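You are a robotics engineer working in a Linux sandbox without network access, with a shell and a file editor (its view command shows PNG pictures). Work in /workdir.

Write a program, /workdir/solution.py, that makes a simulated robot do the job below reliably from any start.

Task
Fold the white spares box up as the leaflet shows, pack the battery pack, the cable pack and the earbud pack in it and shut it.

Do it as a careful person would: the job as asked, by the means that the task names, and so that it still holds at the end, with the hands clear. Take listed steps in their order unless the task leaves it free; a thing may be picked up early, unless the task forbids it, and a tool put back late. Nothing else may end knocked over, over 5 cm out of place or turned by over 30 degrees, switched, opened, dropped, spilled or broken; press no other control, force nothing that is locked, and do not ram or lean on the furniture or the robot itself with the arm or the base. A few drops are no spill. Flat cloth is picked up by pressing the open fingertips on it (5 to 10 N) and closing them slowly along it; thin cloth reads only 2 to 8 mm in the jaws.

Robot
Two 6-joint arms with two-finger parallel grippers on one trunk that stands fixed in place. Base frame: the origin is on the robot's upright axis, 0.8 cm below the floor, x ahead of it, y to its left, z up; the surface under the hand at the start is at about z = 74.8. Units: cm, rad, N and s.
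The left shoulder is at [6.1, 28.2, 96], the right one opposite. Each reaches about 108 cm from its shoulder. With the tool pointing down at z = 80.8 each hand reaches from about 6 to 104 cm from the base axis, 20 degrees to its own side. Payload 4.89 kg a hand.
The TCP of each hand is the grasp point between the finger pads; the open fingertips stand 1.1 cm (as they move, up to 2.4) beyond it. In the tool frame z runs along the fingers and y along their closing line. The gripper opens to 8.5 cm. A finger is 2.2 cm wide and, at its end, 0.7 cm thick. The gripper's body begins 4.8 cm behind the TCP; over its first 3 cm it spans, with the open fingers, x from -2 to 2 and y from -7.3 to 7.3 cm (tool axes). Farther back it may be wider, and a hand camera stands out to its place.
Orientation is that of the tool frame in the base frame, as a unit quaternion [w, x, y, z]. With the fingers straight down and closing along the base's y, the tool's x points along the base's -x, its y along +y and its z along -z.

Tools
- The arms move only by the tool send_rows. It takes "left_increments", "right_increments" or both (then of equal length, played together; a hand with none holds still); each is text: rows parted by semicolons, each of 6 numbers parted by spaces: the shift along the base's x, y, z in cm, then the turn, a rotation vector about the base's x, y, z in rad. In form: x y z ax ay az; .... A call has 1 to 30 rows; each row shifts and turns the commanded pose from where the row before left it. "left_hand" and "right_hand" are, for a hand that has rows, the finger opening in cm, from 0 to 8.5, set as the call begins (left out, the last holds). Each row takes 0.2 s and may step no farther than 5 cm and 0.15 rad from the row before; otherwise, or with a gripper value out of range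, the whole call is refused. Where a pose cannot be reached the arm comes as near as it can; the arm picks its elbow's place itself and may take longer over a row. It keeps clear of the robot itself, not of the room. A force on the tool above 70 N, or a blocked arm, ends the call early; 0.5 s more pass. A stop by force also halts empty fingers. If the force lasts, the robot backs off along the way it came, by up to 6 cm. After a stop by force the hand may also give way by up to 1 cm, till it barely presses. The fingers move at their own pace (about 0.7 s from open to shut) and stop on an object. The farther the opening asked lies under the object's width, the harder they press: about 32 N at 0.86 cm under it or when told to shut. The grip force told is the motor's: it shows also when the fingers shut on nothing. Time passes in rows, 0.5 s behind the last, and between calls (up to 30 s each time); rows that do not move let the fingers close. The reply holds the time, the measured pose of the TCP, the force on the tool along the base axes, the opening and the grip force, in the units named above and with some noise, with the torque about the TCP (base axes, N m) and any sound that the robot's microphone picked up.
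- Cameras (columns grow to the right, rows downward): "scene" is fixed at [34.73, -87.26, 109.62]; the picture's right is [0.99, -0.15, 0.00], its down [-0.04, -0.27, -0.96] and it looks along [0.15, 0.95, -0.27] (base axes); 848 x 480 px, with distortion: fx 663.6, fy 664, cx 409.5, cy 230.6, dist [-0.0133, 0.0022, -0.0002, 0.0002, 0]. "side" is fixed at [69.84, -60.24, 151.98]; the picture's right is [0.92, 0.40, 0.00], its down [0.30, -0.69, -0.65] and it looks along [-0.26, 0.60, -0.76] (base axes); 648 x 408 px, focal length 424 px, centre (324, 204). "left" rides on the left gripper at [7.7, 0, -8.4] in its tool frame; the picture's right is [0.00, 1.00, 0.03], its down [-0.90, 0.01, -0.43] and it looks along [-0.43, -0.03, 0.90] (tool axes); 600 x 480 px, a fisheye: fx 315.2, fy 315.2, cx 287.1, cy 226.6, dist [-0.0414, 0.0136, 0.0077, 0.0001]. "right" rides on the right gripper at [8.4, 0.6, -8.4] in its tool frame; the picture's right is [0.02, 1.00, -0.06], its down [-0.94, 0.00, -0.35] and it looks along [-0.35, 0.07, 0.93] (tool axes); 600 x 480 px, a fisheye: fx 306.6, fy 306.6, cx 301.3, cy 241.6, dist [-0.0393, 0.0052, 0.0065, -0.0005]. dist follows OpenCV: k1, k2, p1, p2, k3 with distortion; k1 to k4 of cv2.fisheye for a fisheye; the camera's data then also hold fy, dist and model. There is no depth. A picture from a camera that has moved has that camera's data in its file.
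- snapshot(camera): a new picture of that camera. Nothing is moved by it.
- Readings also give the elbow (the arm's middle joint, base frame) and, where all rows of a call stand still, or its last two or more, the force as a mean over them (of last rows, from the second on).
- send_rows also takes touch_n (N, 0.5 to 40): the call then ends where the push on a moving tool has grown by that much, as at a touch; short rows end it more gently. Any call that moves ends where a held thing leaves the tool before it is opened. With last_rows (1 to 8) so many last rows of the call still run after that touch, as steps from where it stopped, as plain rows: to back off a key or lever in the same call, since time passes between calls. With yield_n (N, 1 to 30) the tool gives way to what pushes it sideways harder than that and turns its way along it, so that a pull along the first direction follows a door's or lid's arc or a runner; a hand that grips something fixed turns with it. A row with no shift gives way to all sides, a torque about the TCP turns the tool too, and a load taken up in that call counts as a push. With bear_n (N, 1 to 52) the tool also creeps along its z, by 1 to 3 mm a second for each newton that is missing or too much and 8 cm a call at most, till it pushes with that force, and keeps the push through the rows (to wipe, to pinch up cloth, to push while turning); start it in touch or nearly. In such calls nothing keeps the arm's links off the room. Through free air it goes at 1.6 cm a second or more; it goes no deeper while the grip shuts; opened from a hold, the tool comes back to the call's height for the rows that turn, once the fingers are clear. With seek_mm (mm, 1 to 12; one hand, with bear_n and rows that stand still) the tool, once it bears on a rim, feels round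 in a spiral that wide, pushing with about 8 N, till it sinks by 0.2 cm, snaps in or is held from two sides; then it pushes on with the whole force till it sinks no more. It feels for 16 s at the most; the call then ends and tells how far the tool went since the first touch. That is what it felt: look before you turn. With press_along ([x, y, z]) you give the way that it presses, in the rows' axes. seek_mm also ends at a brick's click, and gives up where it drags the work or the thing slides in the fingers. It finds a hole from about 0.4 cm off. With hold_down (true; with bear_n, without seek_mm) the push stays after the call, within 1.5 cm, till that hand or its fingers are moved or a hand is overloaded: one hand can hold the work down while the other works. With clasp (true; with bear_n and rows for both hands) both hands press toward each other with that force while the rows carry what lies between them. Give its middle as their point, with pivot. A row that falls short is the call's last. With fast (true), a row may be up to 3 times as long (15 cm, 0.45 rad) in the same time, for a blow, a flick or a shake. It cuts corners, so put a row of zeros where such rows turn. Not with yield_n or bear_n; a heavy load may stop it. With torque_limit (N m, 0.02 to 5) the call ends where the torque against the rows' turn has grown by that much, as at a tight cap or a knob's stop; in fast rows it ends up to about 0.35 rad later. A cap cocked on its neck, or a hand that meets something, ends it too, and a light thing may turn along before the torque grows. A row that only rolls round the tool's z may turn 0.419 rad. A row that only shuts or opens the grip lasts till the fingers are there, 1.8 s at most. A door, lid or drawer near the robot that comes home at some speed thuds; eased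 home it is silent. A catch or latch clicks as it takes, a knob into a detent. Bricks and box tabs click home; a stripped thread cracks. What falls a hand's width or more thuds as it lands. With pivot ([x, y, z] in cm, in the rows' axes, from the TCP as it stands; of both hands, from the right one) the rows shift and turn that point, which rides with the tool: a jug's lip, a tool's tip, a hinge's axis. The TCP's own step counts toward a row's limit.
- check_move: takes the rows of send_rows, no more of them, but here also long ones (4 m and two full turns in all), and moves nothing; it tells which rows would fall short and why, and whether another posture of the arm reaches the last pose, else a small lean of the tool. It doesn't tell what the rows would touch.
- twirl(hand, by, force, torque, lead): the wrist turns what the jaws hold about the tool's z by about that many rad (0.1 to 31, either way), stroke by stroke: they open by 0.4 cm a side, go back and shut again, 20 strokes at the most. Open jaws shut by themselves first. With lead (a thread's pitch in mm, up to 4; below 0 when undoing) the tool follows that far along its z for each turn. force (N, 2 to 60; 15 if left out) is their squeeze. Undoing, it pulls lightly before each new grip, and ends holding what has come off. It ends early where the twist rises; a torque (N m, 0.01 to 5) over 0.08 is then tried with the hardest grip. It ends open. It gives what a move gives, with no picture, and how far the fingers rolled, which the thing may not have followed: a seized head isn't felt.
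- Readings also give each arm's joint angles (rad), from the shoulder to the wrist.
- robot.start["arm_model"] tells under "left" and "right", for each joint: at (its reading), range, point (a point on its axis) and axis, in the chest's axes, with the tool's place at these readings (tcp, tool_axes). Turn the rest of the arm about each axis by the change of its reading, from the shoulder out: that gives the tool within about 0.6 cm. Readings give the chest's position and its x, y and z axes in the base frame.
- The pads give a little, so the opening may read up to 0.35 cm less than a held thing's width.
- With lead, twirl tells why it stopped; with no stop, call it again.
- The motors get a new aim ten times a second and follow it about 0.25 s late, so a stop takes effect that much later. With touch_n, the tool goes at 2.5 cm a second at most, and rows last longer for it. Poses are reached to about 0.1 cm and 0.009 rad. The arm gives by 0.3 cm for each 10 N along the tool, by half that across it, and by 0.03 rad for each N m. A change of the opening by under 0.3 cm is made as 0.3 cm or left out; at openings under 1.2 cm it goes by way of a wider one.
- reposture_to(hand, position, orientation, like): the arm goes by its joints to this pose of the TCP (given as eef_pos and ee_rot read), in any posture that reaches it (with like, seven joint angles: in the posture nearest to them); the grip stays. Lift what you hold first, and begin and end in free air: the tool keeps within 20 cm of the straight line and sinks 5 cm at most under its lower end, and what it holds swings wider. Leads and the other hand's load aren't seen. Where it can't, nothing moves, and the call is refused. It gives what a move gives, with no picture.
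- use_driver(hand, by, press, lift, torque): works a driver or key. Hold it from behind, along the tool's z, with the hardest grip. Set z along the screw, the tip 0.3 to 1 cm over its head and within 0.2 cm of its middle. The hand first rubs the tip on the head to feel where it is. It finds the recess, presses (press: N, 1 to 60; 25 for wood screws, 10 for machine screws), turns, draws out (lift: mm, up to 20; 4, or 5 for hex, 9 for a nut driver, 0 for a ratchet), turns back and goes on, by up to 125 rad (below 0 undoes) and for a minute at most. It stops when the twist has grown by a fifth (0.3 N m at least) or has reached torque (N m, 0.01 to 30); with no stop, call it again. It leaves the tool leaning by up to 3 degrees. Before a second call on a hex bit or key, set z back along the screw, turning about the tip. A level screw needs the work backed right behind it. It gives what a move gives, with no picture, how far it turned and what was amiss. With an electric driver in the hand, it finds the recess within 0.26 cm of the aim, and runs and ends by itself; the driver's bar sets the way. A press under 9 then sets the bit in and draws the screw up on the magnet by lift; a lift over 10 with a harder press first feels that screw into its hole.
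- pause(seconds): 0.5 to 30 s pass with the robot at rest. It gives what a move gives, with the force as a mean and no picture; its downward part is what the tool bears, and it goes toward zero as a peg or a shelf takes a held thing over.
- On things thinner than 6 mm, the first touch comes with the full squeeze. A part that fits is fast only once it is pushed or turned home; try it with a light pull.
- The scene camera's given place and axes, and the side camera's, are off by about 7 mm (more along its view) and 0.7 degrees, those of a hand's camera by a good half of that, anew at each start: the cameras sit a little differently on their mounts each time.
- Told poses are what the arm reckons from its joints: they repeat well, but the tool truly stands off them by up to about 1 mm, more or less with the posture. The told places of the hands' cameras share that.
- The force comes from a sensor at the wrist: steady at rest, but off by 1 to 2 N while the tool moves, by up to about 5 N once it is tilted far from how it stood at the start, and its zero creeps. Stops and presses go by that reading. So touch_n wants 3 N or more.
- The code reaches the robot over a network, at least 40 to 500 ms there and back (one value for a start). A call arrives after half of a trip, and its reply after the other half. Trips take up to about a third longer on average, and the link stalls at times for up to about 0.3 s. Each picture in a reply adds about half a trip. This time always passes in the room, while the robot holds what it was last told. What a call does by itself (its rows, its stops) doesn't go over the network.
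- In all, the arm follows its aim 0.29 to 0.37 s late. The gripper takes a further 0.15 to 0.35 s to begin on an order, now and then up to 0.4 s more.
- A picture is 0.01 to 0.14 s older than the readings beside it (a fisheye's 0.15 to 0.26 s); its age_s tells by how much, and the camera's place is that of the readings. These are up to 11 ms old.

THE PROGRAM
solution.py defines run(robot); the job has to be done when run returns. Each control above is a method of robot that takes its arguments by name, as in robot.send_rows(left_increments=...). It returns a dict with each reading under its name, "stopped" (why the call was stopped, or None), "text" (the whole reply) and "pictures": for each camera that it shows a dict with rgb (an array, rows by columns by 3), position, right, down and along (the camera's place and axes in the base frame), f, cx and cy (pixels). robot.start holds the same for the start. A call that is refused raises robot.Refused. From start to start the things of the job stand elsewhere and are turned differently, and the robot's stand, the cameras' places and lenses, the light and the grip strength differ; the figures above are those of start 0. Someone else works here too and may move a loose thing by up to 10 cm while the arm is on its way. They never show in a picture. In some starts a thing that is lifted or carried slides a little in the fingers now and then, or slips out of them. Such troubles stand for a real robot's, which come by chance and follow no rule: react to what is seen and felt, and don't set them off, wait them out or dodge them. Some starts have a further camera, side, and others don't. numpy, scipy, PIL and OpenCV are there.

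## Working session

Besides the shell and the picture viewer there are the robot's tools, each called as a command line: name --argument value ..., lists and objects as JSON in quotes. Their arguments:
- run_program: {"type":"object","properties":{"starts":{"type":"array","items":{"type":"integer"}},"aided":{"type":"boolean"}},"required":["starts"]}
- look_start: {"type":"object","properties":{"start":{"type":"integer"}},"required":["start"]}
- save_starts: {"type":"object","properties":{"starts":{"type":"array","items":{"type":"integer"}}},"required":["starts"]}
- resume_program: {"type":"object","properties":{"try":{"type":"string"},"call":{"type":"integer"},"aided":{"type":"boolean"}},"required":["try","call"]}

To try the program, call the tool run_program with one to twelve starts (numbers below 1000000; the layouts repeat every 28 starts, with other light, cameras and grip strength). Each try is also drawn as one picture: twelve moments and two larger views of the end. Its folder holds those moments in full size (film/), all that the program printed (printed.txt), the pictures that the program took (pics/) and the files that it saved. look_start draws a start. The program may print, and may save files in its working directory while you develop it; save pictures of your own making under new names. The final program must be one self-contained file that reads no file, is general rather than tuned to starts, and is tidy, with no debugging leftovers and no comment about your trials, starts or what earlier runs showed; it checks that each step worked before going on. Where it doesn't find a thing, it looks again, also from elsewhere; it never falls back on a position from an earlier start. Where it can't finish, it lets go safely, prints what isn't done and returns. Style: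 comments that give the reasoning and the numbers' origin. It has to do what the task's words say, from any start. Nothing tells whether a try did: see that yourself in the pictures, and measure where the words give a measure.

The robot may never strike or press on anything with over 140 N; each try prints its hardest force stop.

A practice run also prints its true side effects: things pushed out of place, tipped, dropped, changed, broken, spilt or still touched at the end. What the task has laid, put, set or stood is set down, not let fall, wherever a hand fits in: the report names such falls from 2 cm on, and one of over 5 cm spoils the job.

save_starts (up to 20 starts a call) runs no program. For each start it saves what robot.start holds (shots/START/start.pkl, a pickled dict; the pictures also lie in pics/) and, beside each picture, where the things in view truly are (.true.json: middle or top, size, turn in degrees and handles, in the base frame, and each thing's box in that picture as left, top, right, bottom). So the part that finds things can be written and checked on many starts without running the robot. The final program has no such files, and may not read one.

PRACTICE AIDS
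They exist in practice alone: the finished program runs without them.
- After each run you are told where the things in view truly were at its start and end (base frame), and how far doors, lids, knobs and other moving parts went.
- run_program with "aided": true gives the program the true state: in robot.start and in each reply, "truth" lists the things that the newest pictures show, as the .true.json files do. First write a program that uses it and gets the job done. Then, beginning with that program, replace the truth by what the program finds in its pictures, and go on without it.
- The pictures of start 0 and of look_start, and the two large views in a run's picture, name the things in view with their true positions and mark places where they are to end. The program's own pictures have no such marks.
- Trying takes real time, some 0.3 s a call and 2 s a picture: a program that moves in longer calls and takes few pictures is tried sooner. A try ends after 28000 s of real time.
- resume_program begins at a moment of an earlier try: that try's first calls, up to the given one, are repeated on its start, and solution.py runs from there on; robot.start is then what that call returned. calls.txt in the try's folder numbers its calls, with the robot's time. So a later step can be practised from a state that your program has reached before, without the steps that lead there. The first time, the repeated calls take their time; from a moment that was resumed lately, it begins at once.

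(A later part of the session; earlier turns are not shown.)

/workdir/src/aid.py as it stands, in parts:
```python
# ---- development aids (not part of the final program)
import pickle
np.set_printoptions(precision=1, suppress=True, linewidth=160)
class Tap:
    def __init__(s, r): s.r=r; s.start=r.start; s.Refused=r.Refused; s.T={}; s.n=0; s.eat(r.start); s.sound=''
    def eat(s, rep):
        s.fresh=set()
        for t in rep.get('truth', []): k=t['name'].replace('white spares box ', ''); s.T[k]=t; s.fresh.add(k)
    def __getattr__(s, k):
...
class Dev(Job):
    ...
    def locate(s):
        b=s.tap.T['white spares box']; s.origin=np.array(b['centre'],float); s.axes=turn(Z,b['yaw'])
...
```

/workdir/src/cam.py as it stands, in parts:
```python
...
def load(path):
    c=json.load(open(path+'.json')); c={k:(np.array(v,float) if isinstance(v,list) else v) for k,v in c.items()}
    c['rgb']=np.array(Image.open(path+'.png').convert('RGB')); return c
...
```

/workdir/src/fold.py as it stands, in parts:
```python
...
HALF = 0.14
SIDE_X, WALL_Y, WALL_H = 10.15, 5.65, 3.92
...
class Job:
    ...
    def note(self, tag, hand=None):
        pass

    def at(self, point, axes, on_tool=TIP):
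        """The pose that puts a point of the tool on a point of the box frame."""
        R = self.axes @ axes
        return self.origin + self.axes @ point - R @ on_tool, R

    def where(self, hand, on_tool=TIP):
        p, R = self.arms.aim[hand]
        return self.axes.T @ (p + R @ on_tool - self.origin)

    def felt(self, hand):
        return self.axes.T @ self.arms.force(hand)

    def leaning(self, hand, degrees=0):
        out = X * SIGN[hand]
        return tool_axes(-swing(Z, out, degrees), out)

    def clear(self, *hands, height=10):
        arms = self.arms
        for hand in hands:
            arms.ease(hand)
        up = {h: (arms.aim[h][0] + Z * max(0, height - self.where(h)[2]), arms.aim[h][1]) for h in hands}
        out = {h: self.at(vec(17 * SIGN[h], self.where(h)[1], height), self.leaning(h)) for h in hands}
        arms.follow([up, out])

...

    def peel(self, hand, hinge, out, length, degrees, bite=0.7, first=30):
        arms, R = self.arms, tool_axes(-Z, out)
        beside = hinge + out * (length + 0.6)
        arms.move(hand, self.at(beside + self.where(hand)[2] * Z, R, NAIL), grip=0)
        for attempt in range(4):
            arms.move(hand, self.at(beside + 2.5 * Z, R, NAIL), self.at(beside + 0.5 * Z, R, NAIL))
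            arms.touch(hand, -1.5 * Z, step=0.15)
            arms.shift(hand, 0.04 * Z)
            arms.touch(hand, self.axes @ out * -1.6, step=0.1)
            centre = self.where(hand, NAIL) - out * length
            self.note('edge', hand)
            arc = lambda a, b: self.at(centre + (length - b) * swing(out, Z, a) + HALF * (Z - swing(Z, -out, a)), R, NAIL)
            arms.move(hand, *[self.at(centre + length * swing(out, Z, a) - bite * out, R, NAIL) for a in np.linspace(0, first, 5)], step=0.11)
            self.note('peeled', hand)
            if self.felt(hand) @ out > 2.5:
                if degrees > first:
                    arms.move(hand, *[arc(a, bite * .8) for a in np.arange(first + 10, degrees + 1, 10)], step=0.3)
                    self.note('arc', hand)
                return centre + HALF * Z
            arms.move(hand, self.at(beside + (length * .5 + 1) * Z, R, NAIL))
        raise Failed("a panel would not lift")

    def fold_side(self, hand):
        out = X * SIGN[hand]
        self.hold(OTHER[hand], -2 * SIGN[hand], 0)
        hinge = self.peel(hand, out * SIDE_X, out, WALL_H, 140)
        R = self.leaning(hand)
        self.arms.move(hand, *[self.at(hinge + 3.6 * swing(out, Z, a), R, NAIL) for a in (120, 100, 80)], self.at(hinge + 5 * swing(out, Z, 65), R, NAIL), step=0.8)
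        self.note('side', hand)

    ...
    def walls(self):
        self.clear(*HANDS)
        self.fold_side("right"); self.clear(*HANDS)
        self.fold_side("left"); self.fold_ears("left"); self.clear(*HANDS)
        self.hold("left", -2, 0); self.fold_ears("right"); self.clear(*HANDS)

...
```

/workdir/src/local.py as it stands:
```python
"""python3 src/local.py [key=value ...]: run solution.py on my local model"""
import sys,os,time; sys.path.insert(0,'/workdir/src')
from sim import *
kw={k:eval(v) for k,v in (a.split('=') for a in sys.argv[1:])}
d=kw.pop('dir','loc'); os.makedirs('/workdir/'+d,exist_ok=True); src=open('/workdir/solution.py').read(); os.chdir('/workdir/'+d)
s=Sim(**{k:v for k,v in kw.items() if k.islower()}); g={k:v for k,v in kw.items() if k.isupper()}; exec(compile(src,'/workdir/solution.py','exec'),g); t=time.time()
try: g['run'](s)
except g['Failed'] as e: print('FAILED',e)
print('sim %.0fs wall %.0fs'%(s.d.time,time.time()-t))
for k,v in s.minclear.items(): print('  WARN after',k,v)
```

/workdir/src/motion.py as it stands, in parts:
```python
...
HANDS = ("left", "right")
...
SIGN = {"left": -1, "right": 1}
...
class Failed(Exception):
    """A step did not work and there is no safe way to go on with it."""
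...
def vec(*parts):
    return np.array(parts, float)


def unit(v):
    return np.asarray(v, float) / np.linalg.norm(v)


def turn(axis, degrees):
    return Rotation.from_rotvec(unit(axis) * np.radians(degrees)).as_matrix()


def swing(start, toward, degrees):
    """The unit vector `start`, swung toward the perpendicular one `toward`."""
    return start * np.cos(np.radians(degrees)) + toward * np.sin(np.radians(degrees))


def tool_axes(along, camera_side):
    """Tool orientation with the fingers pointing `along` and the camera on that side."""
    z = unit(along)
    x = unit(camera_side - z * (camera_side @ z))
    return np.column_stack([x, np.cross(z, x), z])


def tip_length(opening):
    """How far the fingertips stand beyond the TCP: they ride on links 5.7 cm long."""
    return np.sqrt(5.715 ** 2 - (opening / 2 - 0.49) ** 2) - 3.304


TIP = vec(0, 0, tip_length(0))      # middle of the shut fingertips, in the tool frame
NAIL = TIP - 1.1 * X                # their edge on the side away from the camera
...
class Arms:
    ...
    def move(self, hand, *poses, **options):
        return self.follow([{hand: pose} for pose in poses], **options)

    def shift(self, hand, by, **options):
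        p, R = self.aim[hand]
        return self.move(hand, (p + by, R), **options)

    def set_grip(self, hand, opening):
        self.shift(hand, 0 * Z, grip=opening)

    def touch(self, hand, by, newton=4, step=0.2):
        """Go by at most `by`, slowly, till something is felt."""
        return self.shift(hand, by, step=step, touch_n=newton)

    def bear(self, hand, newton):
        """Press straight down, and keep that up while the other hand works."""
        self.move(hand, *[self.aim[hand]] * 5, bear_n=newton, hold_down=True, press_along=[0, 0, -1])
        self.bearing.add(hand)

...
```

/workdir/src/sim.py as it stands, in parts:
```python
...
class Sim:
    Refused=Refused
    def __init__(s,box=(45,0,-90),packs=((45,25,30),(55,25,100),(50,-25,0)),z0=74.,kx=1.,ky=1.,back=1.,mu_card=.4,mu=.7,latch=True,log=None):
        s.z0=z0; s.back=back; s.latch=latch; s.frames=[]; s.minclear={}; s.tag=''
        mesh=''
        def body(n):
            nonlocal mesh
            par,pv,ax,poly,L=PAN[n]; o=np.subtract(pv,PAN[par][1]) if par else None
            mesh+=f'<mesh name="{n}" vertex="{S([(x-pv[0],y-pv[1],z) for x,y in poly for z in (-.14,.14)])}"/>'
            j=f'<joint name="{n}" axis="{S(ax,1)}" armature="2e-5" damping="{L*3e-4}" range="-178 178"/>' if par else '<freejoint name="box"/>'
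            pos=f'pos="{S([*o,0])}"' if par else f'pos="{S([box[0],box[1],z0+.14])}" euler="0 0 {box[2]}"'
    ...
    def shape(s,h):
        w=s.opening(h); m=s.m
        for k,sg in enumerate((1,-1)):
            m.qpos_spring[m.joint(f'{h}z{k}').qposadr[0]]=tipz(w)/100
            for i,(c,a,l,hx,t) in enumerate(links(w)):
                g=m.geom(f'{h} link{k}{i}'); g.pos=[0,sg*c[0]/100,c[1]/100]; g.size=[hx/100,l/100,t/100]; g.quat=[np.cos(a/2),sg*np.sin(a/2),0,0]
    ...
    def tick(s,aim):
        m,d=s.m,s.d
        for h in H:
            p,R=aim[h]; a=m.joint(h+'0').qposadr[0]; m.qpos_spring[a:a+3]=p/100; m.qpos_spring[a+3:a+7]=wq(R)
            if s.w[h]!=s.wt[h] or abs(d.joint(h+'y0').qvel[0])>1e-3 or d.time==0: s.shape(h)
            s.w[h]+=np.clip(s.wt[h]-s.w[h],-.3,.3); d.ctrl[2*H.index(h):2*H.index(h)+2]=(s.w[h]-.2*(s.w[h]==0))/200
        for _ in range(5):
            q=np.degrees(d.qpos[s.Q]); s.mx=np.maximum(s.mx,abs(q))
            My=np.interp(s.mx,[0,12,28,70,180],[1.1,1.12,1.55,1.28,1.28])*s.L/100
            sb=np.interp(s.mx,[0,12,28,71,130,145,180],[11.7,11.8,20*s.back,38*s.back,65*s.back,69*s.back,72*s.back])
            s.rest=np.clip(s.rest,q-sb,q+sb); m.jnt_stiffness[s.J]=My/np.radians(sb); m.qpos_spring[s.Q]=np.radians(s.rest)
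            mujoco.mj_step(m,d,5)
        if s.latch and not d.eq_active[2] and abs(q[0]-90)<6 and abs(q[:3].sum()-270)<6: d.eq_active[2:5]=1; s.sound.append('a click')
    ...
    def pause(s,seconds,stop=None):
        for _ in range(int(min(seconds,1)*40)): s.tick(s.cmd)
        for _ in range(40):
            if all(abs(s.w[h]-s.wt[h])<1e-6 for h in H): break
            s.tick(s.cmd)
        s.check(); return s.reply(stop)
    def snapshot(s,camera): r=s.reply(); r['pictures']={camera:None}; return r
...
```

```bash
cd /workdir
sed -i 's/mu=.7,latch/mu=.55,latch/' src/sim.py
cat > src/main.py <<'EOF'
def chain(fw,wt,iw,r=3.7):
    d=lambda a: swing(-Y,Z,a)
    return -Y*WALL_Y+WALL_H*d(fw)+.68*d(fw+wt)+r*d(fw+wt+iw)-HALF*swing(Z,Y,fw+wt+iw)
def hold2(j,hand,x,y,R,newton=38):
    arms=j.arms; low=TIP+vec(-1.1*np.sign(R[2,0]),-.7*np.sign(round(R[2,1],3)),0)
    arms.move(hand, j.at(vec(x,y,10),R,low), j.at(vec(x,y,3),R,low), j.at(vec(x,y,.9),R,low), grip=0)
    arms.touch(hand,-1.5*Z,step=.3); arms.bear(hand,newton); j.note('hold',hand)
def front(j):
    arms=j.arms; hand='right'; x=2.5*X
    hold2(j,'left',-5.5,2,tool_axes(-unit(Z+.36*Y-.25*X),-Y))
    R=tool_axes(-Z,-Y)
    for k in range(3):
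        try: j.peel(hand,x-Y*9.57,-Y,4.38,0,bite=.55,first=60); break
        except Failed: pass
    arms.move(hand,j.at(x+vec(0,-14.8,3),R,NAIL),j.at(x+vec(0,-14.8,.3),R,NAIL),step=1); j.note('rest',hand)
    arms.move(hand,*[j.at(x+chain(10,wt,10)-.7*Z,R,NAIL) for wt in range(10,71,10)],j.at(x+chain(12,85,12,3),R,NAIL),step=.4); j.note('curl',hand)
    arms.move(hand,j.at(x+vec(0,-14.5,4),R,NAIL),step=1); j.note('rest',hand)
    R=j.leaning(hand)
    lead=lambda w: R.T@Y*(w/2+.7)+Z*tip_length(w)
    w=4.5; spot=lambda p: j.at(x+p,R,lead(w))
    arms.move(hand,spot(vec(0,-15,5)),spot(vec(0,-14.5,2.5)),grip=w)
    for seg in ((5,15,25,35),(45,55,65),(75,85,90)):
        arms.move(hand,*[spot(chain(a,72,10,2.9)) for a in seg],step=.6); j.note('up',hand)
    lead=lambda w: R.T@Y*(w/2)+Z*tip_length(w)
    for wt,iw in ((85,20),(90,35)):
        arms.move(hand,spot(chain(90,wt,iw,2.6)),step=.3); j.note('roll',hand)
    for w,z in ((3.4,2.0),(2.8,1.6),(2.0,1.3),(1.4,1.),(.7,1.)):
        arms.move(hand,spot(vec(0,-5.8+w,z)),step=.3,grip=w); j.note('pinch',hand)
    arms.set_grip(hand,3); j.note('open',hand); j.clear(*HANDS); j.note('end')
def run(robot):
    j=Dev(robot); j.locate(); j.clear(*HANDS); j.tap.snapshot(camera='right')
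    try:
        if j.tap.T['right side']['now']<30: j.walls()
        j.locate(); front(j)
    except Failed as e: print(e)
EOF
./mk && python3 src/local.py && tail -22 loc/log.txt; sed -n 44,50p runs/016_start3/calls.txt
```

```text
sim 155s wall 41s
43 ear r(8.7,3.0,2.8) F(-0.9,0.5,1.0) O(0,-0,36) rs=61 rbe=155 
44 rest r(10.3,7.2,7.5) F(0.0,0.0,0.0) O(0,-0,36) rs=69 rbe=85 
49 hold l(-4.9,0.9,0.6) F(0.0,-0.7,35.9)  
54 edge r(2.5,-15.1,-0.1) F(-0.0,-0.3,0.0) O(0,-1,36)  
56 peeled r(2.5,-12.3,3.7) F(0.0,0.0,0.0) O(-1,3,36) wt=7 iw=6 box=0.0,0.3,0.0/-89/0 
61 edge r(2.5,-14.7,-0.1) F(0.0,-0.4,0.1) O(-0,2,36)  
63 peeled r(2.5,-12.2,3.8) F(-0.1,-10.2,4.2) O(-0,2,36) fw=16 wt=27 iw=23 box=0.0,0.4,0.0/-89/0 
64 rest r(2.5,-15.9,0.3) F(0.0,0.0,0.0) O(-0,2,35) fw=3 wt=8 iw=6 
65 curl r(2.5,-9.6,4.4) F(0.0,0.0,0.0) O(-0,1,36) box=0.0,0.3,0.0/-89/0 
66 rest r(2.5,-15.6,4.0) F(0.0,0.0,0.0) O(-0,1,36)  
68 up r(2.5,-10.4,5.5) F(0.0,0.0,0.0) w4.50 O(-0,1,35) fw=4 
69 up r(2.5,-7.4,5.7) F(0.0,0.0,0.0) w4.50 O(-0,0,36)  
70 up r(2.5,-5.1,4.7) F(0.0,0.0,0.0) w4.50 O(-0,0,36)  
71 roll r(2.5,-4.7,3.4) F(0.0,0.0,0.0) w4.50 O(-0,0,36)  
72 roll r(2.5,-5.0,2.5) F(0.0,0.0,0.0) w4.50 O(-0,0,35) fw=3 
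73 pinch r(2.5,-4.1,2.0) F(0.0,0.0,0.0) w3.40 O(0,0,36)  
74 pinch r(2.5,-4.4,1.6) F(0.0,0.0,0.0) w2.80 O(-0,0,36) fw=4 
75 pinch r(2.5,-4.8,1.3) F(0.0,0.0,0.0) w2.00 O(-0,0,35)  
76 pinch r(2.5,-5.1,1.0) F(0.0,0.0,0.0) w1.40 O(0,-0,36)  
77 pinch r(2.5,-5.4,1.0) F(0.0,0.0,0.0) w0.70 O(-0,-0,36)  
78 open r(2.5,-5.4,1.1) F(0.0,0.0,0.0) w3.00 O(0,-0,36)  
80 end fw=3 
44 120.6 s send_rows
45 122.2 s send_rows
46 124.7 s send_rows
47 128.8 s send_rows
48 130.8 s send_rows
49 132.9 s send_rows
50 136.4 s send_rows
```

```bash
cd /workdir && python3 - <<'EOF'
p='src/main.py'; s=open(p).read()
a=s.index("    for k in range(3):"); b=s.index("    arms.move(hand,j.at(x+vec(0,-14.5,4)")
s=s[:a]+'''    j.peel(hand,x-Y*9.57,-Y,4.38,0,bite=.55,first=55)
    arms.move(hand,j.at(x+vec(0,-8.3,3.6),R,NAIL),step=.3); j.note('curl',hand); j.locate()
'''+s[b:]
open(p,'w').write(s)
p='src/local.py'; s=open(p).read()
s=s.replace("s=Sim(","load=kw.pop('load',None); s=Sim(").replace("; g={k:v","""
import pickle
def save(n): pickle.dump((s.d.qpos.copy(),s.mx,s.rest,s.cmd,s.w,s.wt,s.d.eq_active.copy()),open('/workdir/loc/%s.state'%n,'wb'))
s.save=save
if load:
    s.d.qpos[:],s.mx,s.rest,s.cmd,s.w,s.wt,s.d.eq_active[:]=pickle.load(open('/workdir/loc/%s.state'%load,'rb')); [s.shape(h) for h in H]; s.start=s.pause(.3)
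g={k:v""")
open(p,'w').write(s)
p='src/aid.py'; s=open(p).read()
s+='''    def save(s,n):
        if hasattr(s.raw,'minclear'): s.raw.save(n)
'''
open(p,'w').write(s)
EOF
sed -i "s/<30: j.walls()/<30: j.walls(); j.save('walls')/" src/main.py
./mk && python3 src/local.py && tail -20 loc/log.txt
```

```text
sim 149s wall 39s
44 rest r(10.3,7.2,7.5) F(0.0,0.0,0.0) O(0,-0,36) rs=69 rbe=85 
49 hold l(-4.9,0.9,0.6) F(0.0,-0.7,35.9)  
54 edge r(2.5,-15.1,-0.1) F(-0.0,-0.3,0.0) O(0,-1,36)  
56 peeled r(2.5,-12.6,3.5) F(0.0,0.0,0.0) O(-1,4,36) wt=6 iw=6 box=0.0,0.3,0.0/-89/0 
61 edge r(2.5,-14.7,-0.1) F(0.0,-0.4,0.1) O(-1,2,35)  
63 peeled r(2.5,-12.6,3.6) F(-0.0,-10.4,3.7) O(-0,2,36) fw=14 wt=25 iw=22 box=0.0,0.4,0.0/-89/0 
64 curl r(2.5,-9.6,3.7) F(-0.6,-8.1,3.3) O(-0,3,35) fw=12 wt=77 iw=18 
65 rest r(2.5,-15.6,4.0) F(0.0,0.0,0.0) O(-0,2,36) fw=1 wt=36 iw=6 box=0.0,0.0,0.0/-89/0 
67 up r(2.5,-10.4,5.5) F(0.0,0.0,0.0) w4.50 O(-0,2,35)  
68 up r(2.5,-7.4,5.7) F(0.0,0.0,0.0) w4.50 O(-0,1,35)  
69 up r(2.5,-5.1,4.7) F(0.0,0.0,0.0) w4.50 O(-0,1,35)  
70 roll r(2.5,-4.7,3.4) F(0.0,0.0,0.0) w4.50 O(-0,1,35)  
71 roll r(2.5,-5.0,2.5) F(0.0,0.0,0.0) w4.50 O(-0,1,35)  
72 pinch r(2.5,-4.1,2.0) F(0.0,0.0,0.0) w3.40 O(-0,1,35)  
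73 pinch r(2.5,-4.4,1.6) F(0.0,0.0,0.0) w2.80 O(-0,1,35)  
74 pinch r(2.5,-4.8,1.3) F(0.0,0.0,0.0) w2.00 O(-0,1,35)  
75 pinch r(2.5,-5.1,1.0) F(0.0,0.0,0.0) w1.40 O(-0,1,35)  
76 pinch r(2.5,-5.4,1.0) F(0.0,0.0,0.0) w0.70 O(-0,1,35)  
77 open r(2.5,-5.4,1.1) F(0.0,0.0,0.0) w3.00 O(-0,1,35)  
79 end  
```

```bash
cd /workdir && python3 - <<'EOF'
p='src/main.py'; s=open(p).read()
s=s.replace("spot(vec(0,-14.5,2.5)),grip=w)","spot(vec(0,-14.8,1.5)),grip=w)\n    arms.move(hand,spot(chain(1,36,6,2.7)-.5*Y),spot(chain(8,55,8,2.8)-.5*Y),step=.4); j.note('up',hand)").replace("(5,15,25,35)","(15,25,35)")
open(p,'w').write(s)
EOF
./mk && python3 src/local.py "load='walls'" && tail -16 loc/log.txt
```

```text
sim 67s wall 14s
19 peeled r(2.5,-12.6,3.6) F(-0.0,-10.4,3.7) O(-0,2,36) fw=14 wt=25 iw=22 box=0.0,0.4,0.0/-89/0 
20 curl r(2.5,-9.6,3.7) F(-0.8,-8.1,3.1) O(-0,2,36) fw=12 wt=77 iw=18 
21 rest r(2.5,-15.6,4.0) F(0.0,0.0,0.0) O(-0,2,36) fw=1 wt=36 iw=6 box=0.0,0.0,0.0/-89/0 
23 up r(2.5,-14.4,3.7) F(-0.0,-2.3,-1.2) w4.49 O(-0,1,36) fw=10 wt=54 iw=12 
24 up r(2.5,-10.6,5.6) F(2.4,-5.5,0.9) w4.48 O(-0,2,35) fw=27 wt=72 iw=18 
25 up r(2.5,-7.4,5.7) F(0.0,0.0,0.0) w4.50 O(-0,1,35) fw=12 wt=36 iw=6 
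26 up r(2.5,-5.1,4.7) F(0.0,0.0,0.0) w4.50 O(-0,0,36)  
27 roll r(2.5,-4.7,3.4) F(0.0,0.0,0.0) w4.50 O(0,0,36)  
28 roll r(2.5,-5.0,2.5) F(0.0,0.0,0.0) w4.50 O(-0,1,36)  
29 pinch r(2.5,-4.1,2.0) F(0.0,0.0,0.0) w3.40 O(0,-0,36)  
30 pinch r(2.5,-4.4,1.6) F(0.0,0.0,0.0) w2.80 O(0,-0,36)  
31 pinch r(2.5,-4.8,1.3) F(0.0,0.0,0.0) w2.00 O(-0,0,36)  
32 pinch r(2.5,-5.1,1.0) F(0.0,0.0,0.0) w1.40 O(0,-0,36)  
33 pinch r(2.5,-5.4,1.0) F(0.0,0.0,0.0) w0.70 O(0,-0,36)  
34 open r(2.5,-5.4,1.1) F(0.0,0.0,0.0) w3.00 O(0,-0,36)  
36 end  
```

```bash
cd /workdir && python3 - <<'EOF'
p='src/main.py'; s=open(p).read()
s=s.replace("chain(1,36,6,2.7)","chain(1,36,6,2.2)").replace("chain(8,55,8,2.8)","chain(8,55,8,2.)").replace("chain(a,72,10,2.9)","chain(a,68,10,1.9)").replace("chain(90,wt,iw,2.6)","chain(90,wt,iw,2.2)").replace("((3.4,2.0),(2.8,1.6),","((2.8,1.8),")
open(p,'w').write(s)
EOF
./mk && python3 src/local.py "load='walls'" && tail -12 loc/log.txt
```

```text
sim 66s wall 16s
23 up r(2.5,-14.1,3.0) F(-0.0,-2.9,-0.5) w4.49 O(-0,1,35) fw=10 wt=57 iw=13 
24 up r(2.5,-11.2,4.7) F(1.8,-5.5,0.9) w4.48 O(0,1,36) fw=36 wt=66 iw=15 
25 up r(2.6,-8.5,5.4) F(-2.8,-5.2,3.8) w4.48 O(-2,1,34) fw=52 wt=73 iw=18 
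26 up r(2.6,-6.2,4.9) F(4.7,-1.6,8.4) w4.49 O(0,1,36) fw=70 wt=77 iw=20 rs=76 rfe=106 ls=76 lfe=106 
27 roll r(2.6,-5.1,3.8) F(5.2,-0.9,9.9) w4.50 O(0,-0,36) fw=74 wt=90 rs=90 rfe=108 ls=90 lfe=108 
28 roll r(2.6,-5.1,3.2) F(5.3,9.3,14.2) w4.53 O(-0,-1,36) fw=76 wt=80 iw=40 rs=91 rfe=89 ls=91 lfe=89 
29 pinch r(2.5,-4.4,2.0) F(1.1,-1.7,8.1) w2.83 O(0,-1,36) fw=90 wt=83 iw=55 rs=88 rfe=93 ls=88 lfe=93 
30 pinch r(2.5,-4.8,1.5) F(1.0,-0.3,9.5) w2.04 O(-0,-0,36) wt=94 iw=61 rs=90 rfe=91 ls=90 lfe=91 
31 pinch r(2.5,-5.1,1.2) F(2.8,1.8,8.2) w1.45 O(-0,1,35) wt=98 iw=71 rfe=89 lfe=89 box=0.0,0.0,0.0/-88/0 
32 pinch r(2.5,-5.3,1.2) F(2.1,-4.4,9.0) w0.92 O(0,0,36) fw=89 wt=92 iw=89 rs=89 ls=89 sound: a click
33 open r(2.5,-5.4,1.1) F(1.0,1.8,1.3) w3.00 O(0,-0,36) fw=87 wt=82 iw=80 rs=88 ls=88 
35 end wt=80 iw=79 box=0.0,-0.1,0.0/-88/0 
```

resume_program --try "016_start3" --call 46 --aided true

```text
start 3: the program ran to its end; ended at 226 s after 34 calls; force stops 0; side effects: order box is still touched; picture: runs/017_start3/film.png
truly, at the start (base frame, cm): white spares box middle [62.2, -1.9, 73.5], turned -107.0 degrees; battery pack middle [49.9, 27.8, 74.2], turned 90.0 degrees; white spares box inside top [62.3, -2.0, 73.6], turned -107.0 degrees; cable pack middle [50.0, 17.7, 74.1], turned -162.0 degrees; earbud pack middle [47.3, -26.2, 74.1], turned -39.0 degrees; white spares box right side middle [58.6, -13.5, 73.5], turned to 0.0 degrees (shut 90.0, open 0.0); white spares box right back ear middle [65.8, -15.7, 73.5], turned to 0.0 degrees (shut 90.0, open 0.0); white spares box right front ear middle [51.2, -11.2, 73.5], turned to 0.0 degrees (shut 90.0, open 0.0); white spares box right lid wing middle [73.2, -17.0, 73.5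], turned to 0.0 degrees (shut 90.0, open 0.0); white spares box back wall middle [69.5, -4.2, 73.5], turned to -0.0 degrees (shut 90.0, open 0.0); white spares box front wall middle [54.9, 0.3, 73.5], turned to -0.0 degrees (shut 90.0, open 0.0); white spares box lid middle [76.2, -6.3, 73.5], turned to -0.0 degrees (shut 90.0, open 0.0); white spares box wall top middle [52.7, 1.0, 73.5], turned to -0.0 degrees (shut 90.0, open 0.0); white spares box left front ear middle [58.4, 11.9, 73.5], turned to 0.0 degrees (shut 90.0, open 0.0); white spares box inner wall middle [50.6, 1.7, 73.5], turned to 0.0 degrees (shut 90.0, open 0.0); white spares box left side middle [65.8, 9.6, 73.5], turned to 0.0 degrees (shut 90.0, open 0.0)
truly, at the end (base frame, cm): white spares box middle [63.4, -2.1, 73.5], turned -105.0 degrees; battery pack middle [49.9, 27.8, 74.2], turned 90.0 degrees; white spares box inside top [63.6, -2.1, 73.6], turned -105.0 degrees; cable pack middle [50.0, 17.7, 74.1], turned -162.0 degrees; earbud pack middle [47.3, -26.2, 74.1], turned -39.0 degrees; white spares box left back ear middle [71.2, 5.2, 76.2], turned to 80.2 degrees (shut 90.0, open 0.0); white spares box left side middle [66.2, 8.6, 75.2], turned to 62.3 degrees (shut 90.0, open 0.0); white spares box inner wall middle [51.7, 1.0, 74.1], turned to -1.3 degrees (shut 90.0, open 0.0); white spares box left front ear middle [60.1, 8.0, 76.3], turned to 79.5 degrees (shut 90.0, open 0.0); white spares box back wall middle [70.8, -4.0, 73.5], turned to 0.1 degrees (shut 90.0, open 0.0); white spares box wall top middle [53.8, 0.4, 73.6], turned to 14.4 degrees (shut 90.0, open 0.0); white spares box front wall middle [56.0, -0.1, 73.5], turned to -0.0 degrees (shut 90.0, open 0.0);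 white spares box right front ear middle [55.7, -9.3, 76.4], turned to 82.5 degrees (shut 90.0, open 0.0); white spares box lid middle [77.6, -5.9, 73.5], turned to 0.1 degrees (shut 90.0, open 0.0); white spares box left lid wing middle [80.7, 4.8, 73.5], turned to -0.0 degrees (shut 90.0, open 0.0); white spares box right back ear middle [66.5, -12.4, 76.3], turned to 82.1 degrees (shut 90.0, open 0.0)
truly, parts that move: white spares box right side turns from 90 (shut) to 0 (open) degrees: 0 at the start, 0 to 135.2 on the way, 61 at the end; white spares box right back ear turns from 90 (shut) to 0 (open) degrees: 0 at the start, -1.5 to 158.7 on the way, 82.1 at the end; white spares box right front ear turns from 90 (shut) to 0 (open) degrees: 0 at the start, -1.5 to 153.2 on the way, 82.5 at the end; white spares box right lid wing turns from 90 (shut) to 0 (open) degrees: 0 at the start, 0 to 0 on the way, 0 at the end; white spares box back wall turns from 90 (shut) to 0 (open) degrees: -0 at the start, -0 to 0.1 on the way, 0.1 at the end; white spares box front wall turns from 90 (shut) to 0 (open) degrees: -0 at the start, -0 to 5.3 on the way, -0 at the end; white spares box lid turns from 90 (shut) to 0 (open) degrees: -0 at the start, -0 to 0.1 on the way, 0.1 at the end; white spares box wall top turns from 90 (shut) to 0 (open) degrees: -0 at the start, -0.5 to 14.4 on the way, 14.4 at the end
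a panel would not lift
```

```bash
cd /workdir && cat runs/017_start3/log.txt; tail -2 runs/017_start3/calls.txt
```

```text
5 hold l(-4.9,1.0,0.5) F(-1.4,-10.8,37.3) ls=62 rbe=82 lfe=80 lbe=80 rs=61 rfe=83 box=0.1,0.0,0.0/-107/0 
10 edge r(2.5,-14.9,-0.1) F(-0.6,-2.9,1.1) O(-1,-8,36) rfe=82 box=0.1,0.1,0.0/-107/0 
12 peeled r(2.5,-12.4,3.5) F(-0.2,-0.7,-0.6) O(-1,-2,37) box=0.0,0.5,0.0/-106/0 
17 edge r(2.4,-14.5,-0.1) F(-0.3,-3.0,-0.4) O(-1,-1,37)  
19 peeled r(2.4,-12.1,3.5) F(0.2,-1.1,-0.4) O(-1,2,38) box=0.0,0.7,0.0/-106/0 
24 edge r(2.4,-14.4,-0.1) F(-0.2,-1.0,-0.4) O(-1,2,38)  
26 peeled r(2.3,-11.9,3.5) F(0.1,-0.5,-0.8) O(-1,4,38) fw=1 box=0.1,0.9,0.0/-105/0 
31 edge r(2.4,-14.3,-0.1) F(0.0,-0.7,-0.3) O(-1,3,38) fw=0 box=0.1,0.8,0.0/-105/0 
33 peeled r(2.3,-11.8,3.5) F(-0.2,-0.3,0.1) O(-2,5,38) wt=14 iw=-1 box=0.0,0.9,0.0/-105/0 
79 224.5 s send_rows
80 225.8 s send_rows
```

```bash
cd /workdir && python3 - <<'EOF'
p='src/fold.py'; s=open(p).read()
a=s.index('    def peel'); b=s.index('    def fold_side')
s=s[:a]+'''    def peel(self, hand, hinge, out, length, degrees, bite=0.55, first=30):
        arms, R = self.arms, tool_axes(-Z, out)
        way = -np.sign(np.cross(Z, out) @ (X * SIGN[hand] - Y))
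        cocked = lambda yaw, roll: turn(Z, way * yaw) @ turn(out, way * roll) @ R
        beside = hinge + out * (length + 0.7)
        arms.move(hand, self.at(beside + self.where(hand)[2] * Z, cocked(8, 0), NAIL), grip=0)
        for attempt in range(4):
            arms.move(hand, *[self.at(beside + z * Z, cocked(8, 0), NAIL) for z in (2.5, 0.5)])
            arms.touch(hand, -1.5 * Z, step=0.15)
            arms.shift(hand, 0.03 * Z)
            arms.touch(hand, self.axes @ out * -2, step=0.1)
            edge = self.where(hand, NAIL) - 0.1 * out
            centre = edge - out * length
            self.note('edge', hand)
            for yaw, roll, depth, z in ((8, 0, 0.25, 0), (8, 15, 0.3, 0.25), (-8, 15, 0.3, 0.25), (-8, 0, 0.35, 0.1)):
                for k in (0.33, 0.5, 1):
                    p, Q = self.at(edge - depth * out + z * Z, cocked(yaw, roll), NAIL)
                arms.move(hand, (p, Q), step=0.1)
                self.note('walk', hand)
            arc = lambda a, b: self.at(centre + (length - b) * swing(out, Z, a) + HALF * (Z - swing(Z, -out, a)), R, NAIL)
            arms.move(hand, *[self.at(centre + length * swing(out, Z, a) - bite * out, R, NAIL) for a in np.linspace(3, first, 5)], step=0.15)
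            self.note('peeled', hand)
            if self.felt(hand) @ out > 2.5:
                if degrees > first:
                    arms.move(hand, *[arc(a, 0.8) for a in np.arange(first + 10, degrees + 1, 10)], step=0.4)
                    self.note('arc', hand)
                return centre + HALF * Z
            arms.move(hand, self.at(beside + (length * .5 + 1) * Z, R, NAIL))
        raise Failed("a panel would not lift")

'''+s[b:]
open(p,'w').write(s)
EOF
./mk && python3 src/local.py "load='walls'" && head -9 loc/log.txt
```

```text
sim 53s wall 11s
5 hold l(-4.9,0.9,0.6) F(0.1,-0.8,35.9) rs=69 rfe=86 rbe=85 ls=69 lfe=86 lbe=86 box=0.0,0.0,0.0/-90/0 
10 edge r(2.3,-15.1,-0.1) F(-0.0,-0.4,0.0) O(0,-0,36)  
11 walk r(2.4,-15.1,-0.1) F(0.4,-11.0,0.4) O(0,-0,36)  
12 walk r(2.4,-15.0,0.1) F(0.7,-10.9,-0.1) O(0,1,36) fw=2 wt=1 iw=1 
13 walk r(2.7,-15.0,0.1) F(1.1,-10.6,-0.1) O(-0,1,36) box=0.0,0.1,0.0/-90/0 
14 walk r(2.7,-15.0,-0.0) F(2.6,-11.1,-0.1) O(-0,1,36)  
15 peeled r(2.6,-13.0,3.6) F(2.3,-12.8,5.5) O(-0,3,36) fw=8 wt=27 iw=23 box=0.0,0.2,0.0/-89/0 
16 curl r(2.5,-9.6,3.7) F(-0.3,-7.7,3.0) O(-1,3,35) fw=10 wt=81 iw=20 
17 rest r(2.5,-15.6,4.0) F(0.0,0.0,0.0) O(-1,2,36) fw=0 wt=38 iw=7 box=0.0,0.0,0.0/-89/0 
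```

resume_program --try "016_start3" --call 46 --aided true

```text
start 3: the program ran to its end; ended at 204 s after 31 calls; force stops 0; side effects: none; picture: runs/018_start3/film.png
truly, at the start (base frame, cm): white spares box middle [62.2, -1.9, 73.5], turned -107.0 degrees; battery pack middle [49.9, 27.8, 74.2], turned 90.0 degrees; white spares box inside top [62.3, -2.0, 73.6], turned -107.0 degrees; cable pack middle [50.0, 17.7, 74.1], turned -162.0 degrees; earbud pack middle [47.3, -26.2, 74.1], turned -39.0 degrees; white spares box right side middle [58.6, -13.5, 73.5], turned to 0.0 degrees (shut 90.0, open 0.0); white spares box right back ear middle [65.8, -15.7, 73.5], turned to 0.0 degrees (shut 90.0, open 0.0); white spares box right front ear middle [51.2, -11.2, 73.5], turned to 0.0 degrees (shut 90.0, open 0.0); white spares box right lid wing middle [73.2, -17.0, 73.5], turned to 0.0 degrees (shut 90.0, open 0.0); white spares box back wall middle [69.5, -4.2, 73.5], turned to -0.0 degrees (shut 90.0, open 0.0); white spares box front wall middle [54.9, 0.3, 73.5], turned to -0.0 degrees (shut 90.0, open 0.0); white spares box lid middle [76.2, -6.3, 73.5], turned to -0.0 degrees (shut 90.0, open 0.0); white spares box wall top middle [52.7, 1.0, 73.5], turned to -0.0 degrees (shut 90.0, open 0.0); white spares box left front ear middle [58.4, 11.9, 73.5], turned to 0.0 degrees (shut 90.0, open 0.0); white spares box inner wall middle [50.6, 1.7, 73.5], turned to 0.0 degrees (shut 90.0, open 0.0); white spares box left side middle [65.8, 9.6, 73.5], turned to 0.0 degrees (shut 90.0, open 0.0)
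truly, at the end (base frame, cm): white spares box middle [62.8, -2.0, 73.5], turned -106.0 degrees; battery pack middle [49.9, 27.8, 74.2], turned 90.0 degrees; white spares box inside top [62.9, -2.0, 73.6], turned -106.0 degrees; cable pack middle [50.0, 17.7, 74.1], turned -162.0 degrees; earbud pack middle [47.3, -26.2, 74.1], turned -39.0 degrees; white spares box left side middle [65.8, 8.7, 75.2], turned to 62.3 degrees (shut 90.0, open 0.0); white spares box right front ear middle [54.9, -9.1, 76.4], turned to 82.5 degrees (shut 90.0, open 0.0); white spares box right side middle [59.8, -12.6, 75.2], turned to 61.0 degrees (shut 90.0, open 0.0); white spares box left back ear middle [70.7, 5.2, 76.2], turned to 80.2 degrees (shut 90.0, open 0.0); white spares box left front ear middle [59.7, 8.2, 76.3], turned to 79.5 degrees (shut 90.0, open 0.0); white spares box right back ear middle [65.7, -12.3, 76.3], turned to 82.1 degrees (shut 90.0, open 0.0); white spares box left lid wing middle [80.2, 4.6, 73.5], turned to 0.0 degrees (shut 90.0, open 0.0); white spares box inner wall middle [52.0, 1.1, 75.7], turned to 0.1 degrees (shut 90.0, open 0.0); white spares box front wall middle [55.4, 0.1, 73.6], turned to 4.1 degrees (shut 90.0, open 0.0); white spares box wall top middle [53.4, 0.7, 74.0], turned to 45.1 degrees (shut 90.0, open 0.0); white spares box back wall middle [70.1, -4.0, 73.5], turned to -0.0 degrees (shut 90.0, open 0.0)
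truly, parts that move: white spares box right side turns from 90 (shut) to 0 (open) degrees: 0 at the start, 0 to 61 on the way, 61 at the end; white spares box right back ear turns from 90 (shut) to 0 (open) degrees: 0 at the start, 0 to 82.1 on the way, 82.1 at the end; white spares box right front ear turns from 90 (shut) to 0 (open) degrees: 0 at the start, 0 to 82.6 on the way, 82.5 at the end; white spares box right lid wing turns from 90 (shut) to 0 (open) degrees: 0 at the start, 0 to 0 on the way, 0 at the end; white spares box back wall turns from 90 (shut) to 0 (open) degrees: -0 at the start, -0 to 0.1 on the way, -0 at the end; white spares box front wall turns from 90 (shut) to 0 (open) degrees: -0 at the start, -0 to 19.3 on the way, 4.1 at the end; white spares box lid turns from 90 (shut) to 0 (open) degrees: -0 at the start, -0 to 0.1 on the way, 0 at the end; white spares box wall top turns from 90 (shut) to 0 (open) degrees: -0 at the start, -0 to 84.1 on the way, 45.1 at the end
```

```bash
cd /workdir && cat runs/018_start3/log.txt; tail -2 runs/018_start3/calls.txt
```

```text
5 hold l(-4.9,0.9,0.5) F(-1.2,-10.4,37.4) ls=62 rbe=82 lfe=80 lbe=80 rs=61 rfe=83 box=0.1,0.0,0.0/-107/0 
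10 edge r(2.3,-15.0,-0.1) F(-0.2,-2.9,-0.7) O(-1,-7,36) rfe=82 box=0.0,0.2,0.0/-107/0 
11 walk r(2.3,-14.9,-0.1) F(0.0,-7.2,-0.7) O(-0,-6,36)  
12 walk r(2.3,-14.7,0.1) F(-0.0,-5.3,-0.6) O(-1,-5,38) fw=2 wt=1 box=0.1,0.3,0.0/-107/0 
13 walk r(2.6,-14.7,0.0) F(0.1,-7.4,-0.5) O(-1,-4,38) fw=1 
14 walk r(2.7,-14.7,-0.0) F(1.5,-4.8,-0.3) O(-1,-4,38) fw=2 box=0.1,0.4,0.0/-107/0 
15 peeled r(2.6,-12.8,3.5) F(3.2,-9.2,3.5) O(-1,1,36) fw=4 wt=37 iw=14 box=0.0,0.5,0.0/-106/0 
16 curl r(2.5,-9.6,3.5) F(0.7,-5.6,0.6) O(-1,1,36) fw=8 wt=84 iw=11 box=0.0,0.6,0.0/-106/0 
17 rest r(2.5,-15.6,3.9) F(-0.1,-0.3,0.1) O(-1,0,36) fw=1 wt=42 iw=1 box=0.0,0.0,0.0/-106/0 
19 up r(2.6,-14.2,2.8) F(0.5,-2.9,-0.9) w4.45 O(-1,1,37) fw=8 wt=67 iw=5 
20 up r(2.6,-11.2,4.6) F(-0.5,-3.8,-0.4) w4.51 O(-1,1,36) fw=19 wt=83 iw=8 
21 up r(2.6,-8.4,5.2) F(0.1,-0.9,-0.5) w4.48 O(-1,1,37) fw=4 wt=45 iw=0 
22 up r(2.6,-6.2,4.6) F(-0.2,-0.9,-0.3) w4.48 O(-1,0,37)  
23 roll r(2.6,-5.1,3.4) F(-0.3,-0.9,0.0) w4.48 O(-1,0,37)  
24 roll r(2.6,-5.4,2.7) F(0.0,-0.4,-0.3) w4.48 O(-1,0,37)  
25 pinch r(2.6,-4.5,1.7) F(0.1,-1.1,-0.3) w2.75 O(-1,1,37)  
26 pinch r(2.5,-4.9,1.2) F(0.0,0.0,-0.3) w1.95 O(-0,0,37)  
27 pinch r(2.6,-5.2,0.9) F(-0.2,-0.2,-0.1) w1.34 O(-1,1,37)  
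28 pinch r(2.5,-5.6,0.9) F(-0.3,-0.2,-0.2) w0.77 O(-0,1,36)  
29 open r(2.5,-5.6,1.0) F(0.1,-0.3,-0.3) w2.94 O(-1,1,37)  
31 end box=0.1,-0.3,0.0/-106/0 
76 198.7 s send_rows
77 203.7 s send_rows
```

```bash
cd /workdir
python3 - <<'EOF'
p='src/main.py'; s=open(p).read()
a=s.index("    arms.move(hand,j.at(x+vec(0,-14.5,4)"); b=s.index("    lead=lambda w: R.T@Y*(w/2)+")
s=s[:a]+'''    arms.move(hand,j.at(x+vec(0,-10.4,3),R,NAIL),j.at(x+vec(0,-10.4,.2),R,NAIL),step=.8)
    for seg in ((10,15,20,30,40),(50,60,70,80,92)):
        arms.move(hand,*[j.at(x-Y*WALL_Y+WALL_H*swing(-Y,Z,a)-.5*Z,R,NAIL) for a in seg],step=.3); j.note('raise',hand)
    arms.move(hand,j.at(x+vec(0,-8,3),R,NAIL),j.at(x+vec(0,-11.5,3),R,NAIL),step=1); j.note('rest',hand); j.locate()
    R=j.leaning(hand)
    lead=lambda w: R.T@Y*(w/2+.7)+Z*tip_length(w)
    w=4.5; spot=lambda p: j.at(x+p,R,lead(w))
    arms.move(hand,spot(vec(0,-11,5.5)),grip=w)
    for seg in (((45,45),(63,55)),((81,68),),((88,78),)):
        arms.move(hand,*[spot(chain(a,t,4,2.1)) for a,t in seg],step=.6); j.note('up',hand)
'''+s[b:]
open(p,'w').write(s)
p='src/sim.py'; s=open(p).read()
s=s.replace("[1.1,1.12,1.55,1.28,1.28]","[1.1,1.12,1.45,.9,.85]")
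open(p,'w').write(s)
EOF
./mk && python3 src/local.py "load='walls'" && tail -15 loc/log.txt
```

```text
sim 58s wall 13s
  WARN after ('16 curl', 'touch inner wall') (0, 'right link00')
  WARN after ('19 raise', 'touch inner wall') (0, 'right link00')
16 curl r(2.5,-9.5,3.6) F(-0.6,-5.2,1.5) O(-0,3,36) fw=7 wt=88 iw=15 
18 raise r(2.7,-10.2,2.1) F(2.3,-13.4,0.0) O(0,5,35) fw=24 wt=67 iw=6 box=0.1,0.2,0.0/-88/0 
19 raise r(2.6,-6.8,4.1) F(3.7,-7.6,24.9) O(1,6,36) fw=81 wt=55 rfe=94 lfe=94 box=0.1,0.4,0.0/-88/0 
20 rest r(2.5,-12.6,3.0) F(0.0,0.0,0.0) O(2,4,36) fw=38 wt=42 rfe=86 lfe=86 box=0.1,0.3,0.0/-87/0 
22 up r(2.5,-9.1,6.0) F(0.7,-1.0,1.8) w4.50 O(0,-0,36) fw=56 wt=62 iw=11 box=0.0,-0.1,0.0/-87/0 
23 up r(2.5,-6.8,5.4) F(1.9,-0.6,4.2) w4.50 O(1,-0,36) fw=64 wt=78 iw=14 rs=71 rfe=96 ls=71 lfe=97 
24 up r(2.6,-6.0,4.7) F(2.9,-0.0,5.7) w4.50 O(2,-0,36) fw=70 wt=84 iw=16 rs=80 rfe=109 ls=80 lfe=109 
25 roll r(2.6,-5.0,3.7) F(3.6,1.7,6.7) w4.50 O(0,-1,36) fw=74 wt=93 iw=18 rs=90 rfe=89 ls=90 lfe=89 
26 roll r(2.6,-5.0,3.1) F(2.5,8.9,12.1) w4.53 O(0,-2,37) fw=78 wt=84 iw=36 
27 pinch r(2.5,-4.5,2.0) F(0.9,-3.5,7.9) w2.83 O(0,-2,36) fw=90 wt=92 iw=45 rs=89 rfe=93 ls=89 lfe=93 
28 pinch r(2.5,-4.8,1.6) F(0.7,-0.3,10.3) w2.04 O(0,-1,36) fw=91 wt=100 iw=54 rs=90 rfe=90 ls=90 lfe=90 
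29 pinch r(2.5,-5.1,1.2) F(0.1,-0.7,7.1) w1.44 O(1,-0,36) fw=90 wt=98 iw=72 rfe=89 lfe=89 
30 pinch r(2.5,-5.4,1.2) F(0.5,4.3,6.4) w0.92 O(1,-0,36) fw=89 wt=92 iw=89 rs=89 ls=89 box=0.0,-0.1,0.0/-86/0 sound: a click
31 open r(2.5,-5.4,1.1) F(0.0,0.0,0.0) w3.00 O(1,-1,37) fw=88 wt=83 iw=81 rs=88 ls=88 
33 end  
```

```bash
cd /workdir && python3 - <<'EOF'
p='src/main.py'; s=open(p).read()
a=s.index("    arms.move(hand,j.at(x+vec(0,-10.4,3)"); b=s.index("    R=j.leaning(hand)")
s=s[:a]+'''    R=tool_axes(-swing(Z,-Y,22),-Y)
    arms.move(hand,j.at(x+vec(0,-10.4,2.5),R,NAIL),j.at(x+vec(0,-10.4,1.1),R,NAIL),step=.8)
    for seg in ((5,10,15,20,30,40),(50,60,70,80,92)):
        arms.move(hand,*[j.at(x+chain(a,52,0,.5),R,NAIL) for a in seg],step=.3); j.note('raise',hand)
    arms.move(hand,j.at(x+chain(65,52,0,.5),R,NAIL),j.at(x+vec(0,-11.5,4.5),R,NAIL),step=1); j.note('rest',hand); j.locate()
'''+s[b:]
open(p,'w').write(s)
EOF
./mk && python3 src/local.py "load='walls'" && tail -15 loc/log.txt | head -8
```

```text
sim 58s wall 11s
16 curl r(2.5,-9.5,3.6) F(-0.6,-5.2,1.5) O(-0,3,36) fw=7 wt=88 iw=15 
18 raise r(2.5,-9.9,3.3) F(-0.0,-5.6,-0.9) O(-0,2,35) fw=16 wt=78 iw=13 box=0.0,0.0,0.0/-89/0 
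19 raise r(2.5,-5.7,4.3) F(0.0,0.0,0.0) O(-0,2,35) fw=2 wt=52 iw=6 
20 rest r(2.5,-12.5,4.1) F(0.0,0.0,0.0) O(-0,1,36)  
22 up r(2.5,-9.1,5.9) F(0.0,0.0,0.0) w4.50 O(-0,1,36)  
23 up r(2.5,-6.8,5.3) F(0.0,0.0,0.0) w4.50 O(0,0,36)  
24 up r(2.5,-6.0,4.6) F(0.0,0.0,0.0) w4.50 O(-0,1,35)  
25 roll r(2.5,-5.1,3.5) F(0.0,0.0,0.0) w4.50 O(-0,0,36)  
```

resume_program --try "016_start3" --call 46 --aided true

```text
start 3: the program ran to its end; ended at 214 s after 33 calls; force stops 0; side effects: none; picture: runs/019_start3/film.png
truly, at the start (base frame, cm): white spares box middle [62.2, -1.9, 73.5], turned -107.0 degrees; battery pack middle [49.9, 27.8, 74.2], turned 90.0 degrees; white spares box inside top [62.3, -2.0, 73.6], turned -107.0 degrees; cable pack middle [50.0, 17.7, 74.1], turned -162.0 degrees; earbud pack middle [47.3, -26.2, 74.1], turned -39.0 degrees; white spares box right side middle [58.6, -13.5, 73.5], turned to 0.0 degrees (shut 90.0, open 0.0); white spares box right back ear middle [65.8, -15.7, 73.5], turned to 0.0 degrees (shut 90.0, open 0.0); white spares box right front ear middle [51.2, -11.2, 73.5], turned to 0.0 degrees (shut 90.0, open 0.0); white spares box right lid wing middle [73.2, -17.0, 73.5], turned to 0.0 degrees (shut 90.0, open 0.0); white spares box back wall middle [69.5, -4.2, 73.5], turned to -0.0 degrees (shut 90.0, open 0.0); white spares box front wall middle [54.9, 0.3, 73.5], turned to -0.0 degrees (shut 90.0, open 0.0); white spares box lid middle [76.2, -6.3, 73.5], turned to -0.0 degrees (shut 90.0, open 0.0); white spares box wall top middle [52.7, 1.0, 73.5], turned to -0.0 degrees (shut 90.0, open 0.0); white spares box left front ear middle [58.4, 11.9, 73.5], turned to 0.0 degrees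 (shut 90.0, open 0.0); white spares box inner wall middle [50.6, 1.7, 73.5], turned to 0.0 degrees (shut 90.0, open 0.0); white spares box left side middle [65.8, 9.6, 73.5], turned to 0.0 degrees (shut 90.0, open 0.0)
truly, at the end (base frame, cm): white spares box middle [62.7, -7.9, 73.5], turned -102.0 degrees; battery pack middle [49.9, 27.8, 74.2], turned 90.0 degrees; white spares box inside top [62.9, -7.9, 73.6], turned -102.0 degrees; cable pack middle [50.0, 17.7, 74.1], turned -162.0 degrees; earbud pack middle [47.3, -26.2, 74.1], turned -39.0 degrees; white spares box inner wall middle [54.8, -6.2, 79.0], turned to 1.3 degrees (shut 90.0, open 0.0); white spares box wall top middle [54.7, -6.2, 76.8], turned to 42.0 degrees (shut 90.0, open 0.0); white spares box right front ear middle [55.4, -15.1, 76.2], turned to 82.4 degrees (shut 90.0, open 0.0); white spares box front wall middle [55.9, -6.4, 75.0], turned to 49.1 degrees (shut 90.0, open 0.0); white spares box left side middle [65.1, 3.1, 75.1], turned to 54.7 degrees (shut 90.0, open 0.0); white spares box left back ear middle [70.3, 0.2, 76.3], turned to 79.8 degrees (shut 90.0, open 0.0); white spares box left front ear middle [59.0, 2.4, 76.5], turned to 79.7 degrees (shut 90.0, open 0.0); white spares box right side middle [60.4, -18.5, 75.3], turned to 69.2 degrees (shut 90.0, open 0.0); white spares box right back ear middle [66.4, -17.7, 76.1], turned to 81.7 degrees (shut 90.0, open 0.0); white spares box back wall middle [70.2, -9.5, 73.5], turned to 0.2 degrees (shut 90.0, open 0.0); white spares box left lid wing middle [79.7, -0.2, 73.5], turned to 0.0 degrees (shut 90.0, open 0.0)
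truly, parts that move: white spares box right side turns from 90 (shut) to 0 (open) degrees: 0 at the start, 0 to 69.4 on the way, 69.2 at the end; white spares box right back ear turns from 90 (shut) to 0 (open) degrees: 0 at the start, 0 to 82.1 on the way, 81.7 at the end; white spares box right front ear turns from 90 (shut) to 0 (open) degrees: 0 at the start, 0 to 117.2 on the way, 82.4 at the end; white spares box right lid wing turns from 90 (shut) to 0 (open) degrees: 0 at the start, 0 to 0 on the way, 0 at the end; white spares box back wall turns from 90 (shut) to 0 (open) degrees: -0 at the start, -0 to 0.2 on the way, 0.2 at the end; white spares box front wall turns from 90 (shut) to 0 (open) degrees: -0 at the start, -0 to 92 on the way, 49.1 at the end; white spares box lid turns from 90 (shut) to 0 (open) degrees: -0 at the start, -0 to 0.1 on the way, 0.1 at the end; white spares box wall top turns from 90 (shut) to 0 (open) degrees: -0 at the start, -0 to 82.9 on the way, 42 at the end
stopped in row 10 (right hand): the held thing left the tool; the commanded pose is now the measured one
```

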